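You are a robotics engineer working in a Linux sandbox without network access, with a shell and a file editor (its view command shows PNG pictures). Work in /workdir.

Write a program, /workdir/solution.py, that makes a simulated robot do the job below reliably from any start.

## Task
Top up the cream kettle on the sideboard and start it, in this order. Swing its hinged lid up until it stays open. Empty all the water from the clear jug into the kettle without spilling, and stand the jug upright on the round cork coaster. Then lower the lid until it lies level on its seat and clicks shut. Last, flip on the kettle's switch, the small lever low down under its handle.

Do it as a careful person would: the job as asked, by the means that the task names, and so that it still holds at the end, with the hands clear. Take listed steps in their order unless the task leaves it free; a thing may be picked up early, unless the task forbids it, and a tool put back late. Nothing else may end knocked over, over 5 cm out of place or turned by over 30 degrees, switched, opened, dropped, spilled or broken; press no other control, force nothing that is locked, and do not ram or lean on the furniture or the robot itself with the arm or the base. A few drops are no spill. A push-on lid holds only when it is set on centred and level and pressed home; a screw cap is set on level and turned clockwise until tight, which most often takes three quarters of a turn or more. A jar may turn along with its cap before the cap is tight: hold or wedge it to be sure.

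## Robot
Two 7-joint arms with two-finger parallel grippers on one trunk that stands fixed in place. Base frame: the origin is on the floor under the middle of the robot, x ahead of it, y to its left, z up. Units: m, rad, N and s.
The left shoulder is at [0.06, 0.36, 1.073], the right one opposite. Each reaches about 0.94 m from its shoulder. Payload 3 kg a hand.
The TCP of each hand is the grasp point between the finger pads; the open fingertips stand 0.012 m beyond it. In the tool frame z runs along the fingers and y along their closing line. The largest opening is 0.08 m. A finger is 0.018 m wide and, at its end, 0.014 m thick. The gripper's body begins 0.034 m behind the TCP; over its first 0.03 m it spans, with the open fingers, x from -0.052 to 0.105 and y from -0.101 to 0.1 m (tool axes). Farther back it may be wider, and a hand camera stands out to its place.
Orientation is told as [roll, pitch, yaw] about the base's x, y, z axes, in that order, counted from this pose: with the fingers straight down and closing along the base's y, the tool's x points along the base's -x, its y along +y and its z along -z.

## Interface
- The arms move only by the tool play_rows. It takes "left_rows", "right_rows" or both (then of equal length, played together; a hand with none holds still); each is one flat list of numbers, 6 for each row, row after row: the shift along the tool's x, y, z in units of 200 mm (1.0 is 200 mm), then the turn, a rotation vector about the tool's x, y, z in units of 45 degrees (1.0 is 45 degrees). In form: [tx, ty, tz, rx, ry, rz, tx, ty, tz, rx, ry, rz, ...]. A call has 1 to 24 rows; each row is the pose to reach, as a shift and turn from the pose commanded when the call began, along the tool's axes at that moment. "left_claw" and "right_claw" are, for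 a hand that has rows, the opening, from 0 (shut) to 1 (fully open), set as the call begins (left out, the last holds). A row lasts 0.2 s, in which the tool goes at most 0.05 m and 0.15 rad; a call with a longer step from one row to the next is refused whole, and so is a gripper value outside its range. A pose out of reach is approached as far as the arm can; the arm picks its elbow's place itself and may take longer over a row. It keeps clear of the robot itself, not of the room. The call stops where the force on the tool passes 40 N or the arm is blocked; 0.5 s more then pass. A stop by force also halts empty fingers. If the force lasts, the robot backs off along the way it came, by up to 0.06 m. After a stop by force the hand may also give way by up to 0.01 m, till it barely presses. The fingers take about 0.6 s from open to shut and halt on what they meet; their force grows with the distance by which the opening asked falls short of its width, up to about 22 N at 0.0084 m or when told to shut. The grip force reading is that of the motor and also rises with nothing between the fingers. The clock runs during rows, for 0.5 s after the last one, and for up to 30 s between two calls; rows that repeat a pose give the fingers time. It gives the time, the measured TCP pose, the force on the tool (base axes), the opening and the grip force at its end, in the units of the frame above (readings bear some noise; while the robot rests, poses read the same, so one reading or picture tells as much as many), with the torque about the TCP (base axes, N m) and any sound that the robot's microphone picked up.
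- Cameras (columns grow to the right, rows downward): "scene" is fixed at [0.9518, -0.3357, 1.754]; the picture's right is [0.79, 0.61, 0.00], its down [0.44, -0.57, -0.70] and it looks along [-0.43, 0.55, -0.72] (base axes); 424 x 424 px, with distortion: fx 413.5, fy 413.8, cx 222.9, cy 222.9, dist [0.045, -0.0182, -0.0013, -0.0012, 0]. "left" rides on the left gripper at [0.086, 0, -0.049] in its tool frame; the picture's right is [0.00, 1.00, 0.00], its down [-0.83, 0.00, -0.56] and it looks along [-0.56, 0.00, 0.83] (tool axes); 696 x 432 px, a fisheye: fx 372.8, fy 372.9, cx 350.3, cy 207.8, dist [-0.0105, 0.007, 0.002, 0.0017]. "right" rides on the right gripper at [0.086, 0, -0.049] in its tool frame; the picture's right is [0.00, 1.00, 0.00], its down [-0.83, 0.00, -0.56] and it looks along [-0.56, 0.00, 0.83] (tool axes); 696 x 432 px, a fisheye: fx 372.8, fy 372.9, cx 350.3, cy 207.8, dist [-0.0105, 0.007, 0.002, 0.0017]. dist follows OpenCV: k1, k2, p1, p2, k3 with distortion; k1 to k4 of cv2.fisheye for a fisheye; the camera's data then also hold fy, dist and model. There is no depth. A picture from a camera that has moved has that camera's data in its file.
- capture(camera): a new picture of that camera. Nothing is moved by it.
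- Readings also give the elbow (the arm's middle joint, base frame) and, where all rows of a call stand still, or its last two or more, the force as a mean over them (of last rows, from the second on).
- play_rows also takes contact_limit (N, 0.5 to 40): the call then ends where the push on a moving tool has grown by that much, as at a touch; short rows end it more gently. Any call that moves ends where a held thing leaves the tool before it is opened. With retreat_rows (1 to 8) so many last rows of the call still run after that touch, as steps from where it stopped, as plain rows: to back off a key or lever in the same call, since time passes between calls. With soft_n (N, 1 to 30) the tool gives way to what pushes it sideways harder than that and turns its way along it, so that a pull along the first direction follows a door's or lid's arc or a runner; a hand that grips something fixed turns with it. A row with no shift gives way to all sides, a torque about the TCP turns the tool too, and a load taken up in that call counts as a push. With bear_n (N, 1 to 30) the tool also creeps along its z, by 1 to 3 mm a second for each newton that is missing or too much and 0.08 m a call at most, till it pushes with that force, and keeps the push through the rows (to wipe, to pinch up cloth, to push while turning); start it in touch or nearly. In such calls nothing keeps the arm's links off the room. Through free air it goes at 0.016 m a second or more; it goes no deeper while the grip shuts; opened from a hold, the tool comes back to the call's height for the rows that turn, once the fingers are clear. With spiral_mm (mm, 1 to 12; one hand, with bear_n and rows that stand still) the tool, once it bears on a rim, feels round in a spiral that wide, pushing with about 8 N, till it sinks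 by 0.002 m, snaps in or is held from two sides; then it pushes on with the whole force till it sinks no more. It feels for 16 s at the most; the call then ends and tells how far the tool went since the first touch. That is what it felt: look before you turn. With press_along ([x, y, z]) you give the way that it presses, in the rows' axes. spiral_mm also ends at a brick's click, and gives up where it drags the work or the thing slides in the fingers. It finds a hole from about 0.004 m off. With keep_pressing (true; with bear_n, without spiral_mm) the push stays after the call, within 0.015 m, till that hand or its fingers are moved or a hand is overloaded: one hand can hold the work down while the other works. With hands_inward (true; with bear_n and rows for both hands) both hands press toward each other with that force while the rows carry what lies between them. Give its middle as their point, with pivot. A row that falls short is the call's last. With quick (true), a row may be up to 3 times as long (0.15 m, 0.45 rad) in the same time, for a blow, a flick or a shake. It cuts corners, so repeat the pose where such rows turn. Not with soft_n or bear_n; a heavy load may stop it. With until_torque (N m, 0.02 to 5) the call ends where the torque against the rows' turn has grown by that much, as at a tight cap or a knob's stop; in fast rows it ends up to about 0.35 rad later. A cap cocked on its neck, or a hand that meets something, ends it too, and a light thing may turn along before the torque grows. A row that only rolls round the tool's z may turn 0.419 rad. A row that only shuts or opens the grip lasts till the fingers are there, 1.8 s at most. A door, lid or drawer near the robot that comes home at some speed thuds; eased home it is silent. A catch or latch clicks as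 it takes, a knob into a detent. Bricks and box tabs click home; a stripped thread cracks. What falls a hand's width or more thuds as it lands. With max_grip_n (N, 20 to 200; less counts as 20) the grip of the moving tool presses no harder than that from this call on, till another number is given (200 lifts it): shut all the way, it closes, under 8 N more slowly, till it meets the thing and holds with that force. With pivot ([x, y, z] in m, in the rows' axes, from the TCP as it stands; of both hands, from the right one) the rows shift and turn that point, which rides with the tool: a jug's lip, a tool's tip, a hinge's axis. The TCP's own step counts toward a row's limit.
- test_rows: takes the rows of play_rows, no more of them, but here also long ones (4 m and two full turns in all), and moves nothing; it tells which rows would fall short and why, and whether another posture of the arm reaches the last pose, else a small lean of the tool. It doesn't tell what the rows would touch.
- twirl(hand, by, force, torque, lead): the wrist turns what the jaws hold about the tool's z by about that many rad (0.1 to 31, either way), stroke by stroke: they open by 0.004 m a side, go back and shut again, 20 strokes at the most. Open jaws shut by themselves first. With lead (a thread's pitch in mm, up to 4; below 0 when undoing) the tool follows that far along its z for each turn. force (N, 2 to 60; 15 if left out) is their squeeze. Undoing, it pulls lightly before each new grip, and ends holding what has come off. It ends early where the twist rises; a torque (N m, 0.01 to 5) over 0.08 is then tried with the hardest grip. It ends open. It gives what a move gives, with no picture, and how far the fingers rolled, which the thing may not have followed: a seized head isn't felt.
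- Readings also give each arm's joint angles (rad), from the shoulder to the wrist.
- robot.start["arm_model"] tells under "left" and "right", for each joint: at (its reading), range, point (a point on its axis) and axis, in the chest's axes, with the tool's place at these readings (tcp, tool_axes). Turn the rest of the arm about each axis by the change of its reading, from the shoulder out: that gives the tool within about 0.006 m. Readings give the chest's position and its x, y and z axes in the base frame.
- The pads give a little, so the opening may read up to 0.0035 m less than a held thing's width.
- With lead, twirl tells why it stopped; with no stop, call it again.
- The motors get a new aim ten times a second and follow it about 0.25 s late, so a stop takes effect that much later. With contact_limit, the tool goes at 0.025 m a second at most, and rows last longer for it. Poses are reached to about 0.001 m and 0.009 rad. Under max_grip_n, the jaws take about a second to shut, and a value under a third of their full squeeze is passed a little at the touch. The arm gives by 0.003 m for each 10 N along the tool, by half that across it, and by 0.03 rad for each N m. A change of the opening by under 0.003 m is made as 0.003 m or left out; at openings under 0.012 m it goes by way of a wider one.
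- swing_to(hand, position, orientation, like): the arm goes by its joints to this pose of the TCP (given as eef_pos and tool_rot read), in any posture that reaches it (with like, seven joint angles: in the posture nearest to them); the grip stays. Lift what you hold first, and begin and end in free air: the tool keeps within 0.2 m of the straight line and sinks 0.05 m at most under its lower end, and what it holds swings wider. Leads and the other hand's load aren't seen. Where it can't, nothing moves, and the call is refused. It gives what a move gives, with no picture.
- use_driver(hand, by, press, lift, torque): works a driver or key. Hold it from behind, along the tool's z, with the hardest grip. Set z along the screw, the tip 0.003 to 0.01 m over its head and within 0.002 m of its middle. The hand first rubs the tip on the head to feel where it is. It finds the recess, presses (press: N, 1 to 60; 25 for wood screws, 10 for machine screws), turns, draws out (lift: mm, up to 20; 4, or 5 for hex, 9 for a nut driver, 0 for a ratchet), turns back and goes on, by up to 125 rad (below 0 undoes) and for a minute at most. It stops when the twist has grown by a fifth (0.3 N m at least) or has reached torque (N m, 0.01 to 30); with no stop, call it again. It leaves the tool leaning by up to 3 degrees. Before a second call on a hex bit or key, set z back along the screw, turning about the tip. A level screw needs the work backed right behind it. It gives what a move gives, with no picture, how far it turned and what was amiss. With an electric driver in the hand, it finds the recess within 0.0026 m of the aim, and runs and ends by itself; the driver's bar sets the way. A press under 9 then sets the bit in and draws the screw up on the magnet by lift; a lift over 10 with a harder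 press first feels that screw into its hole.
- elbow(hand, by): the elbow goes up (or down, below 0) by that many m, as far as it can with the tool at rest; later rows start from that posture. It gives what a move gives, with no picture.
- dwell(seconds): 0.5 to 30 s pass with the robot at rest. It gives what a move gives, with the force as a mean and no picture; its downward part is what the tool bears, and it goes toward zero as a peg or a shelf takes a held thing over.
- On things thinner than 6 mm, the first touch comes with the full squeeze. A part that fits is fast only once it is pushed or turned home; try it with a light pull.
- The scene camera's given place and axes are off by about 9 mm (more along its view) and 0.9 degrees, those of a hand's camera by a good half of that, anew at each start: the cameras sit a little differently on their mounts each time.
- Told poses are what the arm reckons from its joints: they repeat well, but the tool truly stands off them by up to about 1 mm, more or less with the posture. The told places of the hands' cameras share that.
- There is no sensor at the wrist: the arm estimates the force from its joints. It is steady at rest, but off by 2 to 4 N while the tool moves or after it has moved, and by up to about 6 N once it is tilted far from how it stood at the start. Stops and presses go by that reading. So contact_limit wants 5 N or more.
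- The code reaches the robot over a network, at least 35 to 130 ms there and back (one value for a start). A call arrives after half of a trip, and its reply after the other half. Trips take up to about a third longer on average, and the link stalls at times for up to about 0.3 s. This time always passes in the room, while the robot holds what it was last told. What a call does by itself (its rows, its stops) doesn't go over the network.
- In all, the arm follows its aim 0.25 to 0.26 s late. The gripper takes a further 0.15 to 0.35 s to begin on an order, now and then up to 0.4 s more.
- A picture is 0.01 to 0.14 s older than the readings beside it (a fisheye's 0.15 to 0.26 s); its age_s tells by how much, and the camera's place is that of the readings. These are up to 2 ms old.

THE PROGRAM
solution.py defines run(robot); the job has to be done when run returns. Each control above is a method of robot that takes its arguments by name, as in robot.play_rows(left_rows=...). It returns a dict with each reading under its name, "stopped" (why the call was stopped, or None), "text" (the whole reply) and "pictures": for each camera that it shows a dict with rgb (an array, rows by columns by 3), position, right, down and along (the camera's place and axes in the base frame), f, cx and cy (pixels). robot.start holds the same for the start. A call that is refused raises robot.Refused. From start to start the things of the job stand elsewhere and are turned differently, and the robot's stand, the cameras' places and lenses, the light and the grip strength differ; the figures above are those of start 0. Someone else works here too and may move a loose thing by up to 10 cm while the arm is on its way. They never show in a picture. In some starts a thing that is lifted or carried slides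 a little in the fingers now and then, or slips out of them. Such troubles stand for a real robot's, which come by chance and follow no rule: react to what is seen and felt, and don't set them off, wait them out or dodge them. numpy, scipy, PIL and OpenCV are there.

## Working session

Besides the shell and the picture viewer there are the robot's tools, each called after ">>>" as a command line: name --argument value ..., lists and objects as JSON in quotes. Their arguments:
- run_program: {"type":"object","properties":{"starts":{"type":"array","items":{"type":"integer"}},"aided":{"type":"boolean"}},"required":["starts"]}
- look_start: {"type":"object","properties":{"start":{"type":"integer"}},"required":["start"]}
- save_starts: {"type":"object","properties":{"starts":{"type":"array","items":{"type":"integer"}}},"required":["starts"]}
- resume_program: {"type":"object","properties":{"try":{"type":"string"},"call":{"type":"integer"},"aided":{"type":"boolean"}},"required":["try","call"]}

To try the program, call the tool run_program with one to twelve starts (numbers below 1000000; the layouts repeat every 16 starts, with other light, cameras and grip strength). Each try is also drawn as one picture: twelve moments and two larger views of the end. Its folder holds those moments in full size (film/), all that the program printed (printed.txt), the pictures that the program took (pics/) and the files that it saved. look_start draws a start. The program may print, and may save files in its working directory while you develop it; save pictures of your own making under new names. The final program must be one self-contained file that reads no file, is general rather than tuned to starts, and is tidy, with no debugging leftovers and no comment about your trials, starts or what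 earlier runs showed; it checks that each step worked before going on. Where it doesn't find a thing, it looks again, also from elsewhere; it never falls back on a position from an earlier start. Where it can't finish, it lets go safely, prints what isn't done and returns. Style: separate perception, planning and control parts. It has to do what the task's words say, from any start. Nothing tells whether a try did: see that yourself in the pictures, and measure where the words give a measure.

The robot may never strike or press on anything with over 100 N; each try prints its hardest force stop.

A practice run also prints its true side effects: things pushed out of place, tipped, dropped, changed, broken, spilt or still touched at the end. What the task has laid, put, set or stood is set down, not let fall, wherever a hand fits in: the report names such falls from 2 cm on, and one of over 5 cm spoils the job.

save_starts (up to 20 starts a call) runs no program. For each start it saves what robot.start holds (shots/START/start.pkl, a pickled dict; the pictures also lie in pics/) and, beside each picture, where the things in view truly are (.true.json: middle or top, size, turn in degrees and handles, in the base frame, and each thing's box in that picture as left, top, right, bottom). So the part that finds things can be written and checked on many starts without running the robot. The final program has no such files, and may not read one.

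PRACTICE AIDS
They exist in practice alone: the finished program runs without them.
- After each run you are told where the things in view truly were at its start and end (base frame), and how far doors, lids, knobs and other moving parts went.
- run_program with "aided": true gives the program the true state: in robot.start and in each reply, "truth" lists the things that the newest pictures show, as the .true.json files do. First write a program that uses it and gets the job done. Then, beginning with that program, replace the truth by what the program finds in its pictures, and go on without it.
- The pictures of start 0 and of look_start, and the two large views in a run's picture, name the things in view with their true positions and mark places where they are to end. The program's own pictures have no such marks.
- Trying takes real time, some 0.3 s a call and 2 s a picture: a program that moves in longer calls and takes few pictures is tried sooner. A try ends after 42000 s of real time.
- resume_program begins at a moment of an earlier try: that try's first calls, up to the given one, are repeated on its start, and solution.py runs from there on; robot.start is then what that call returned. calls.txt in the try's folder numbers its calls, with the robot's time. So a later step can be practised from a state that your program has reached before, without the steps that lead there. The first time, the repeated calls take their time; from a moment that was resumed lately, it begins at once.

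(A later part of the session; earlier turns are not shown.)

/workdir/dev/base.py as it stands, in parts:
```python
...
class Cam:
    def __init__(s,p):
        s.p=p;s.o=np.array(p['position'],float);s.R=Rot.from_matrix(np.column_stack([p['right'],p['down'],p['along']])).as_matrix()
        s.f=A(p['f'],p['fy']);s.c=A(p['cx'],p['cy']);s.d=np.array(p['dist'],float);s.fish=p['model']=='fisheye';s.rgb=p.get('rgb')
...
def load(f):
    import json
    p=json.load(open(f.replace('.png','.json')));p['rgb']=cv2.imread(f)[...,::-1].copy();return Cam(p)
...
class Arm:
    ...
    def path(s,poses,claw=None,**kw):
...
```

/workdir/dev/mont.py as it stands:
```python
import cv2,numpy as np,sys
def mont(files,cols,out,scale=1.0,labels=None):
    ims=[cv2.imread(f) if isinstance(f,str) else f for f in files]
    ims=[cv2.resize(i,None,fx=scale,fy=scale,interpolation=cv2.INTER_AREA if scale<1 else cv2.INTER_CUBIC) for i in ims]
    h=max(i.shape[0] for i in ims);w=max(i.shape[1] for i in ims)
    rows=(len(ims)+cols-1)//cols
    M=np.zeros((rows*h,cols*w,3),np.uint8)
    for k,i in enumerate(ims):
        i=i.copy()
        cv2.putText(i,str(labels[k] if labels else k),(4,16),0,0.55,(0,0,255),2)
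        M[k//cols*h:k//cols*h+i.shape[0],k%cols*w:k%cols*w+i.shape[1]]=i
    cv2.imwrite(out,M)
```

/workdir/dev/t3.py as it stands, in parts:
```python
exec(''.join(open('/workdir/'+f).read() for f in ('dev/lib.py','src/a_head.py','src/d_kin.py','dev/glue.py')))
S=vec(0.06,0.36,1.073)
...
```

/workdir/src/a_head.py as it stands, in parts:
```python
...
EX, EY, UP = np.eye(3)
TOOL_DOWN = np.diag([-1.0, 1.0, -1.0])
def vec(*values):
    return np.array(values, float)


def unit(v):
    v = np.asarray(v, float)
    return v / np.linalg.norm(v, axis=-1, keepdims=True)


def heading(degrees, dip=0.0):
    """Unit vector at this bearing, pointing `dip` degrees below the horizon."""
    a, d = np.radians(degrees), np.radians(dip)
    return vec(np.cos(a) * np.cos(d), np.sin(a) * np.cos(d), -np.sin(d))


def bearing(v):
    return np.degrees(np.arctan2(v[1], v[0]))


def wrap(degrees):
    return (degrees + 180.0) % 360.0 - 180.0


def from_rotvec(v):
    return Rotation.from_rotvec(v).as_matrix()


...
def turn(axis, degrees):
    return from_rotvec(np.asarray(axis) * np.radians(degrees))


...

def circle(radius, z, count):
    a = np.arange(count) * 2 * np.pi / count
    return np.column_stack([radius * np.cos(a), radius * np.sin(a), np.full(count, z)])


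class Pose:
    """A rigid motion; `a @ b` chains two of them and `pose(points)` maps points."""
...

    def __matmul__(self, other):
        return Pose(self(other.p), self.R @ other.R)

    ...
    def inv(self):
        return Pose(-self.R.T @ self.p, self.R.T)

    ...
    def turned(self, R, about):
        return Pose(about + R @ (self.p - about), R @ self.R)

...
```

View /workdir/dev/a.png

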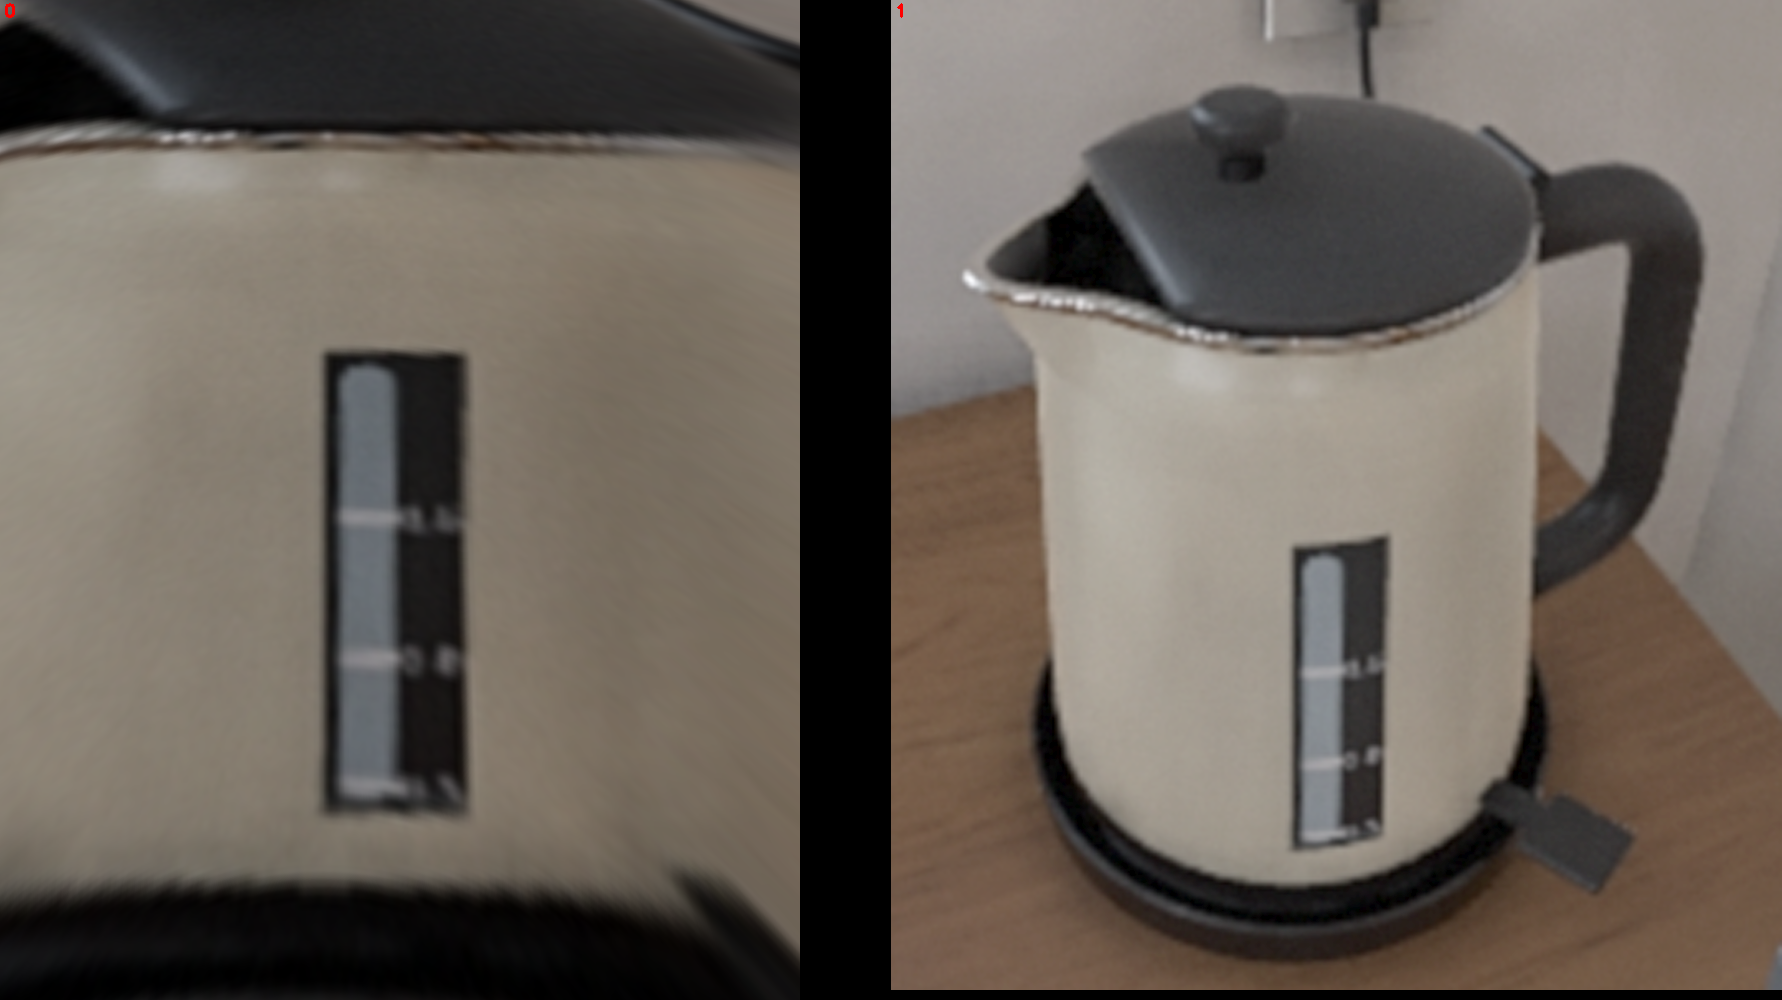

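```bash
cd /workdir; python3 - <<'EOF'
s=open('src/a_head.py').read()
s=s.replace('''def circle(radius, z, count):
    a = np.arange(count) * 2 * np.pi / count
    return np.column_stack([radius * np.cos(a), radius * np.sin(a), np.full(count, z)])
''','''def polar(radius, degrees, z):
    """Points given by their distance from the z axis, their bearing and their height."""
    a = np.radians(degrees)
    return np.stack(np.broadcast_arrays(radius * np.cos(a), radius * np.sin(a), z), -1)


def span(v):
    """Level length of a vector."""
    return np.linalg.norm(np.asarray(v)[..., :2], axis=-1)


def grid(centre, half, step):
    """Square of level points about a centre, as an array of rows (y) by columns (x) by 3."""
    ticks = np.arange(-half, half + step / 2, step)
    return centre + ticks[None, :, None] * EX + ticks[:, None, None] * EY
''')
s=s.replace('''    def __matmul__(self, other):''','''    @classmethod
    def standing(cls, p, yaw):
        return cls(p, turn(UP, yaw))

    def __matmul__(self, other):''')
open('src/a_head.py','w').write(s)
EOF
cat > src/b_things.py <<'EOF'
# ======================================================================================
# The things: their sizes, and the outlines that they show to a camera
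# ======================================================================================

TABLE = 0.82
EDGE, LINE, TINT = range(3)

# Points of an outline and its direction at each. An EDGE is darker, and a TINT browner, on the left
# of that direction as the camera sees it. A LINE is thin and dark.
Marks = namedtuple("Marks", "points tangents kinds")


def marks(points, tangents, kind=EDGE, shown=True):
    shown = np.broadcast_to(shown, len(points))
    tangents = unit(np.broadcast_to(tangents, points.shape))
    return Marks(points[shown], tangents[shown], np.full(shown.sum(), kind))


def joined(*parts):
    return Marks(*map(np.concatenate, zip(*parts)))


def moved(part, pose):
    return Marks(pose(part.points), part.tangents @ pose.R.T, part.kinds)


def rounded_edge(core, tangents, radius, eye):
    """Silhouette of a rounded edge whose core runs anticlockwise about a part, and its normals."""
    normals = unit(np.cross(core - eye, tangents))
    return core + radius * normals, normals


class Kettle:
    """Its frame stands on the table under its middle, with x toward the spout."""

    FOOT, RIM = 0.03, 0.212
    RADII = (0.076, 0.0585, 0.0)
    GAUGE = (69.0, 90.0, 0.047, 0.162)
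    LID_EDGE = (0.0535, 0.214, 0.004)
    LID_FRONT = 0.043
    HINGE = vec(-0.0615, 0.0, 0.215)
    KNOB = vec(0.013, 0.0, 0.238)
    KNOB_TOP, KNOB_WIDTH = 0.243, 0.023
    AJAR, STAYS, OPEN = 2.8, 74.0, 82.0
    SWITCH = Pose.standing(polar(0.0725, 119.5, 0.038), 119.5)
    PADDLE = (0.026, 0.052, 0.011, 0.003)
    SWITCH_ON = 14.0

    @classmethod
    def radius(cls, z):
        bottom, top, bulge = cls.RADII
        t = (z - 0.03) / 0.182
        return bottom + (top - bottom) * t + 4 * bulge * t * (1 - t)

    @classmethod
    def lid(cls, degrees):
        return Pose().turned(turn(EY, -degrees), cls.HINGE)

    @classmethod
    def switch(cls, degrees):
        return cls.SWITCH @ Pose(R=turn(EY, degrees))

    @classmethod
    def faces(cls, points, eye, least=0.2):
        normals = unit(unit(points * vec(1, 1, 0)) + 0.1 * UP)
        return np.sum(normals * unit(eye - points), -1) > least

    @classmethod
    def body_outline(cls, eye):
        """The cream body's flanks, its border with the black foot, and the water gauge."""
        def on_wall(degrees, z):
            points = polar(cls.radius(z), degrees, z)
            return points, np.gradient(points, axis=0)

        left, right, low, high = cls.GAUGE
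        across, upward = np.linspace(left + 3, right - 3, 5), np.linspace(low + 0.005, high - 0.005, 14)
        painted = [on_wall(np.arange(108.0, -228.0, -4.0), cls.FOOT), on_wall(across, low),
                   on_wall(right, upward), on_wall(across[::-1], high), on_wall(left, upward[::-1])]
        parts = [marks(points, tangents, EDGE, cls.faces(points, eye)) for points, tangents in painted]
        z = np.linspace(0.07, 0.175, 14)
        slope = (cls.radius(z + 1e-3) - cls.radius(z)) / 1e-3
        cosine = (cls.radius(z) + slope * (eye[2] - z)) / span(eye)
        if np.abs(cosine).max() < 0.6:
            for side in (1, -1):
                points, tangents = on_wall(bearing(eye) + side * np.degrees(np.arccos(cosine)), z)
                parts.append(marks(points, -side * tangents, TINT))
        return joined(*parts)

    @classmethod
    def lid_outline(cls, eye, degrees):
        """The dark lid's edge, where the room lies behind it."""
        lid = cls.lid(degrees)
        eye = lid.inv(eye)
        radius, z, rounding = cls.LID_EDGE
        around = np.r_[55:160:4, 203:308:4]
        core, tangents = polar(radius, around, z), polar(1.0, around + 90, 0.0)
        if degrees > 30:
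            front = vec(cls.LID_FRONT - rounding, 0, z) + np.linspace(-0.028, 0.028, 14)[:, None] * EY
            core, tangents = np.vstack([core, front]), np.vstack([tangents, np.tile(EY, (14, 1))])
        tangents = tangents * np.sign(eye[2] - z)
        points, normals = rounded_edge(core, tangents, rounding, eye)
        shown = (normals[:, 2] < 0.85) & (normals[:, 2] > (-0.85 if degrees > 30 else 0.05))
        return moved(marks(points, tangents, EDGE, shown), lid)

    @classmethod
    def switch_outline(cls, eye, degrees):
        lever = cls.switch(degrees)
        inner, outer, half, rounding = cls.PADDLE
        corners = np.array([[inner, -half, 0], [outer, -half, 0], [outer, half, 0], [inner, half, 0]])
        sides = [(a + np.linspace(0.15, 0.85, 6)[:, None] * (b - a), b - a) for a, b in zip(corners, corners[1:])]
        parts = [marks(rounded_edge(core, way, rounding, lever.inv(eye))[0], way) for core, way in sides]
        return moved(joined(*parts), lever)


class Jug:
    """Its frame stands under its middle, with x toward the handle."""

    HEIGHT, RADIUS = 0.209, 0.049
    SPOUT = (0.012, 0.0, 22.0, 2.0)
    LIP = vec(-0.062, 0.0, 0.21)

    @classmethod
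    def rim(cls, degrees):
        reach, rise, width, power = cls.SPOUT
        bump = np.exp(-np.abs(wrap(degrees - 180.0) / width) ** power)
        return polar(cls.RADIUS + reach * bump, degrees, cls.HEIGHT + rise * bump)

    @classmethod
    def outline(cls, eye=None):
        around = np.r_[-130:131:5, 132.5:229:2.5]
        return marks(cls.rim(around), cls.rim(around + 1) - cls.rim(around - 1), LINE)


class Coaster:
    """Its frame lies in the middle of its top."""

    HEIGHT, RADIUS = 0.006, 0.05

    @classmethod
    def outline(cls, eye=None):
        around = np.arange(0.0, 360.0, 7.5)
        return marks(polar(cls.RADIUS, around, 0.0), polar(1.0, around - 90, 0.0))


EOF
cat > src/c_sight.py <<'EOF'
# ======================================================================================
# Perception
# ======================================================================================

Match = namedtuple("Match", "points pixels normals strength")
Fit = namedtuple("Fit", "pose support")


def camera_pose(picture):
    frame = np.column_stack([picture["right"], picture["down"], picture["along"]])
    return Pose(picture["position"], Rotation.from_matrix(frame).as_matrix())


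def sample(image, pixels):
    return map_coordinates(image, [pixels[..., 1], pixels[..., 0]], order=1, mode="nearest")


class Mount:
    """How far a camera truly sits off its told place."""

    def __init__(self, shift, angle):
        self.spread = np.repeat([shift, angle], 3)
        self.set(np.zeros(6))

    def set(self, values):
        self.values = values
        error = values * self.spread
        self.pose = Pose(error[:3], from_rotvec(error[3:]))


class View:
    """One picture with its camera's geometry; `tool` and `width` tell where the fingers hide it."""

    def __init__(self, picture, mount, tool=None, width=0.0):
        self.told, self.mount = camera_pose(picture), mount
        self.focal = vec(picture["f"], picture.get("fy", picture["f"]))
        self.centre = vec(picture["cx"], picture["cy"])
        self.distortion = picture.get("dist", np.zeros(5))
        self.fisheye = picture.get("model") == "fisheye"
        rgb = cv2.GaussianBlur(np.asarray(picture["rgb"], np.float32), (0, 0), 0.7)
        self.grey = rgb.mean(2)
        self.brown = np.log((rgb[..., 0] + 10) / (rgb[..., 1] + 10))
        self.free = np.zeros(self.grey.shape, np.float32)
        self.free[4:-4, 4:-4] = 1.0
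        if tool is not None:
            self.mask_fingers(tool, width)

    def mask_fingers(self, tool, width):
        tip = [(-0.004, 0.016), (0.019, 0.016), (-0.004, -0.012), (0.019, -0.012)]
        shank = [(0.002, -0.012), (0.019, -0.002), (0.008, -0.036), (0.032, -0.036)]
        for side in (1, -1):
            for section in (tip, shank):
                corners = [(x, side * (width / 2 + y), z) for y, z in section for x in (-0.012, 0.012)]
                cv2.fillConvexPoly(self.free, cv2.convexHull(self.project(tool(corners)).astype(np.int32)), 0.0)

    @property
    def pose(self):
        return self.told @ self.mount.pose

    def project(self, points):
        x, y, z = np.moveaxis(self.pose.inv(points), -1, 0)
        if self.fisheye:
            r = np.hypot(x, y) + 1e-9
            angle = np.arctan2(r, z)
            scale = angle * np.polyval([*self.distortion[::-1], 1.0], np.minimum(angle, 1.3) ** 2) / r
            x, y = x * scale, y * scale
        else:
            k1, k2, p1, p2, k3 = self.distortion
            x, y = x / np.maximum(z, 1e-3), y / np.maximum(z, 1e-3)
            r2 = np.minimum(x * x + y * y, 1.0)
            scale = np.polyval([k3, k2, k1, 1.0], r2) + 2 * np.clip(p1 * y + p2 * x, -0.1, 0.1)
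            x, y = x * scale + p2 * r2, y * scale + p1 * r2
        return np.stack([x, y], -1) * self.focal + self.centre

    def shows(self, pixels):
        return sample(self.free, pixels) > 0.5

    def across(self, points, tangents):
        """Pixels of outline points, and the unit steps to the right of the outline."""
        pixels = self.project(points)
        along = unit(self.project(points + 1e-4 * tangents) - pixels + 1e-12)
        return pixels, along[..., ::-1] * vec(-1, 1)

    def response(self, pixels, normals, kind):
        """How strongly the picture shows a mark of this kind; about 1 for a faint but clear one."""
        if kind == TINT:
            return (sample(self.brown, pixels - normals) - sample(self.brown, pixels + normals)) / 0.05
        step = normals * (2.5 if kind == LINE else 1.0)
        left, middle, right = (sample(self.grey, pixels + k * step) for k in (-1, 0, 1))
        if kind == LINE:
            return ((left + right) / 2 - 0.3 * np.abs(right - left) - middle) / (0.05 * (middle + 25))
        return (right - left) / (0.06 * ((left + right) / 2 + 25))

    def match(self, pose, outline, reach):
        """Where, within `reach` pixels across it, the picture shows each point of a thing's outline."""
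        local = outline(pose.inv(self.pose.p))
        pixels, normals = self.across(*moved(local, pose)[:2])
        shown = self.shows(pixels)
        pixels, normals, kinds = pixels[shown], normals[shown], local.kinds[shown]
        offsets = np.arange(-reach, reach + 0.1, 0.25 if reach < 7 else 1.0)
        tried = pixels[:, None] + offsets[:, None] * normals[:, None]
        response = np.zeros(tried.shape[:2])
        for kind in set(kinds):
            step = normals[kinds == kind, None]
            aside = step[..., ::-1] * vec(1, -1)
            response[kinds == kind] = np.mean(
                [self.response(tried[kinds == kind] + k * aside, step, kind) for k in (-1.5, 0, 1.5)], 0)
        best = np.argmax(response * np.exp(-0.5 * (offsets / reach) ** 2), 1)
        rows = np.arange(len(best))
        return Match(local.points[shown], tried[rows, best], normals, response[rows, best])

    def misses(self, pose, match):
        return np.sum((self.project(pose(match.points)) - match.pixels) * match.normals, -1)

    def support(self, pose, outline, slack=1.5):
        """Share of a thing's outline that the picture shows in its place."""
        match = self.match(pose, outline, 2 * slack)
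        return np.sum((match.strength > 1) & (np.abs(self.misses(pose, match)) < slack)) / max(len(match.points), 12)


def fit(views, outline, place, count, reaches, mounts=()):
    """Fit a thing's outline to the views, searching less widely in each round.

    `place` makes its pose from `count` numbers that are expected to lie within about 1 of zero.
    The errors of the given camera mounts are fitted along with it.
    """
    def apply(x):
        for k, mount in enumerate(mounts):
            mount.set(x[count + 6 * k:count + 6 * k + 6])
        return place(x[:count])

    def residuals(x, matches, scale):
        pose = apply(x)
        misses = np.concatenate([view.misses(pose, m)[m.strength > 1] for view, m in zip(views, matches)])
        return np.r_[np.sign(misses) * np.sqrt(np.log1p((misses / scale) ** 2)), x]

    x = np.concatenate([np.zeros(count)] + [mount.values for mount in mounts])
    for reach in reaches:
        matches = [view.match(apply(x), outline, reach) for view in views]
        step = least_squares(lambda dx: residuals(x + dx, matches, reach / 4), np.zeros(len(x)), max_nfev=12)
        x = x + step.x
    pose = apply(x)
    return Fit(pose, np.array([view.support(pose, outline) for view in views]))


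def on_table(guess, shift, degrees):
    """Poses near a guess for a thing that stands on the table."""
    return lambda x: Pose.standing(guess.p + shift * vec(x[0], x[1], 0), guess.yaw + degrees * x[2])


EOF
cat > dev/P.py <<'EOF'
import pickle,glob,sys,time,re,os
sys.path.insert(0,'/workdir/dev')
from mont import mont
for _f in sorted(glob.glob('/workdir/src/[a-e]_*.py')): exec(compile(open(_f).read(),_f,'exec'))
np.set_printoptions(suppress=True,precision=3,linewidth=200)
def things(d): return {t['name']:t for t in d.get('truth',[])}
KS=[(0.8593,0.1422),(0.8239,0.1775),(0.8593,0.2129)]
def trueK(T): c=T['kettle base']['centre'];return Pose.standing((*min(KS,key=lambda k:np.hypot(k[0]-c[0],k[1]-c[1])),0.82),135)
def trueJ(T): t=T['water jug'];return Pose.standing(np.array(t['centre'])*vec(1,1,0)-heading(t['yaw'])*0.025+UP*t['foot_top_z'][0],t['yaw'])
def toolpose(d,h): return Pose(d[h+'_eef_pos'],Rotation.from_euler('xyz',d[h+'_tool_rot']).as_matrix()@TOOL_DOWN)
def survey():
    for f in sorted(glob.glob('/workdir/runs/024*/data.pkl'),key=lambda f:int(re.findall(r'start(\d+)',f)[0])):
        D=pickle.load(open(f,'rb'));T={**things(D['start']),**D['truth']};S=D['start']
        M={h:toolpose(S,h).inv@camera_pose(S['pictures'][h]) for h in('left','right')}
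        m=Mount(0.004,0.007)
        V=[View(p,m,camera_pose(p)@M['left'].inv,0.08) for p in D['left']]
        yield re.findall(r'start(\d+)',f)[0],D,T,V,View(D['right'],Mount(0.004,0.007),camera_pose(D['right'])@M['right'].inv,0.08)
def draw(view,rgb,items,sc=2,reach=3,crop=None):
    im=np.ascontiguousarray(rgb[...,::-1]).copy();im[view.free<0.5]//=2
    im=cv2.resize(im,None,fx=sc,fy=sc,interpolation=cv2.INTER_CUBIC);U=[]
    for pose,outline in items:
        m=view.match(pose,outline,reach);r=view.misses(pose,m)
        for p,s,e in zip(view.project(pose(m.points)),m.strength,r):
            cv2.circle(im,tuple(np.round((p+.5)*sc-.5).astype(int)),1,(0,255,0) if s>1 and abs(e)<1.5 else (0,0,255),-1);U.append(p)
    if crop and U:
        c=((np.min(U,0)+np.max(U,0))/2*sc);im=cv2.getRectSubPix(im,(crop,crop),tuple(np.round(c)))
    return im
EOF
cat > dev/t6.py <<'EOF'
from P import *
out=lambda eye:joined(Kettle.body_outline(eye),Kettle.lid_outline(eye,0))
for n,D,T,V,R in survey():
    K=trueK(T);t=time.time()
    F=fit(V[:7],out,on_table(K,0.02,10),3,(20,10,5,3),[V[0].mount])
    print(n,K.inv(F.pose.p)*1e3,round(F.pose.yaw,1),F.support.round(2),V[0].mount.values.round(1),round(time.time()-t,1))
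    if n=='7': mont([draw(v,p['rgb'],[(F.pose,out),(F.pose,lambda e:Kettle.switch_outline(e,0))],crop=560) for v,p in zip(V[:6],D['left'])],3,'a.png')
EOF
cd dev; python3 t6.py
```

```text
0 [1.989 0.931 0.   ] 135.6 [0.91 0.96 0.68 0.77 0.78 0.69 0.84] [-0.1 -0.8  0.6 -0.4  0.4 -1.3] 0.2
1 [1.363 0.082 0.   ] 135.5 [0.96 1.   0.69 0.81 0.78 0.73 0.81] [-0.8  0.1  2.2  0.9  1.4 -0.4] 0.2
2 [1.463 0.644 0.   ] 135.4 [0.91 0.97 0.64 0.79 0.76 0.73 0.85] [-0.3  0.6  0.7 -1.3  2.3 -0.7] 0.2
4 [0.019 1.441 0.   ] 135.7 [0.98 0.98 0.75 0.81 0.76 0.72 0.81] [-0.6  0.2  4.6 -0.8 -0.2 -0.6] 0.3
5 [0.756 0.795 0.   ] 134.9 [0.93 0.94 0.65 0.81 0.78 0.73 0.79] [ 0.3 -1.3  2.6  0.5  1.   0.5] 0.2
7 [ 2.339 -1.113  0.   ] 135.7 [0.96 0.92 0.67 0.79 0.77 0.76 0.79] [-0.6  0.7  2.9  0.1  0.5 -0.6] 0.2
8 [-0.176  0.705  0.   ] 135.8 [1.   1.   0.66 0.74 0.76 0.71 0.77] [-0.7  1.2  2.1 -1.2  0.3  0.4] 0.3
9 [ 1.46  -1.089  0.   ] 135.4 [0.93 0.98 0.67 0.77 0.77 0.72 0.78] [-0.4  0.   0.8  0.4  1.3 -0.9] 0.3
12 [ 2.682 -0.298  0.   ] 135.7 [0.81 0.51 0.69 0.8  0.8  0.8  0.82] [ 0.1  0.4  1.1 -0.1  1.4 -1.8] 0.3
13 [ 2.035 -0.526  0.   ] 135.1 [0.96 1.   0.66 0.8  0.82 0.78 0.71] [-0.7  0.3  2.6 -0.4  0.4  0.9] 0.3
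14 [-0.014  1.378  0.   ] 135.3 [0.89 0.98 0.66 0.79 0.69 0.66 0.78] [ 0.5  0.7  2.5 -0.3  2.7 -0.6] 0.3
15 [1.488 1.689 0.   ] 134.9 [0.87 0.98 0.66 0.8  0.77 0.78 0.77] [ 0.2 -0.3  2.2 -1.1  1.8 -0.8] 0.3
```

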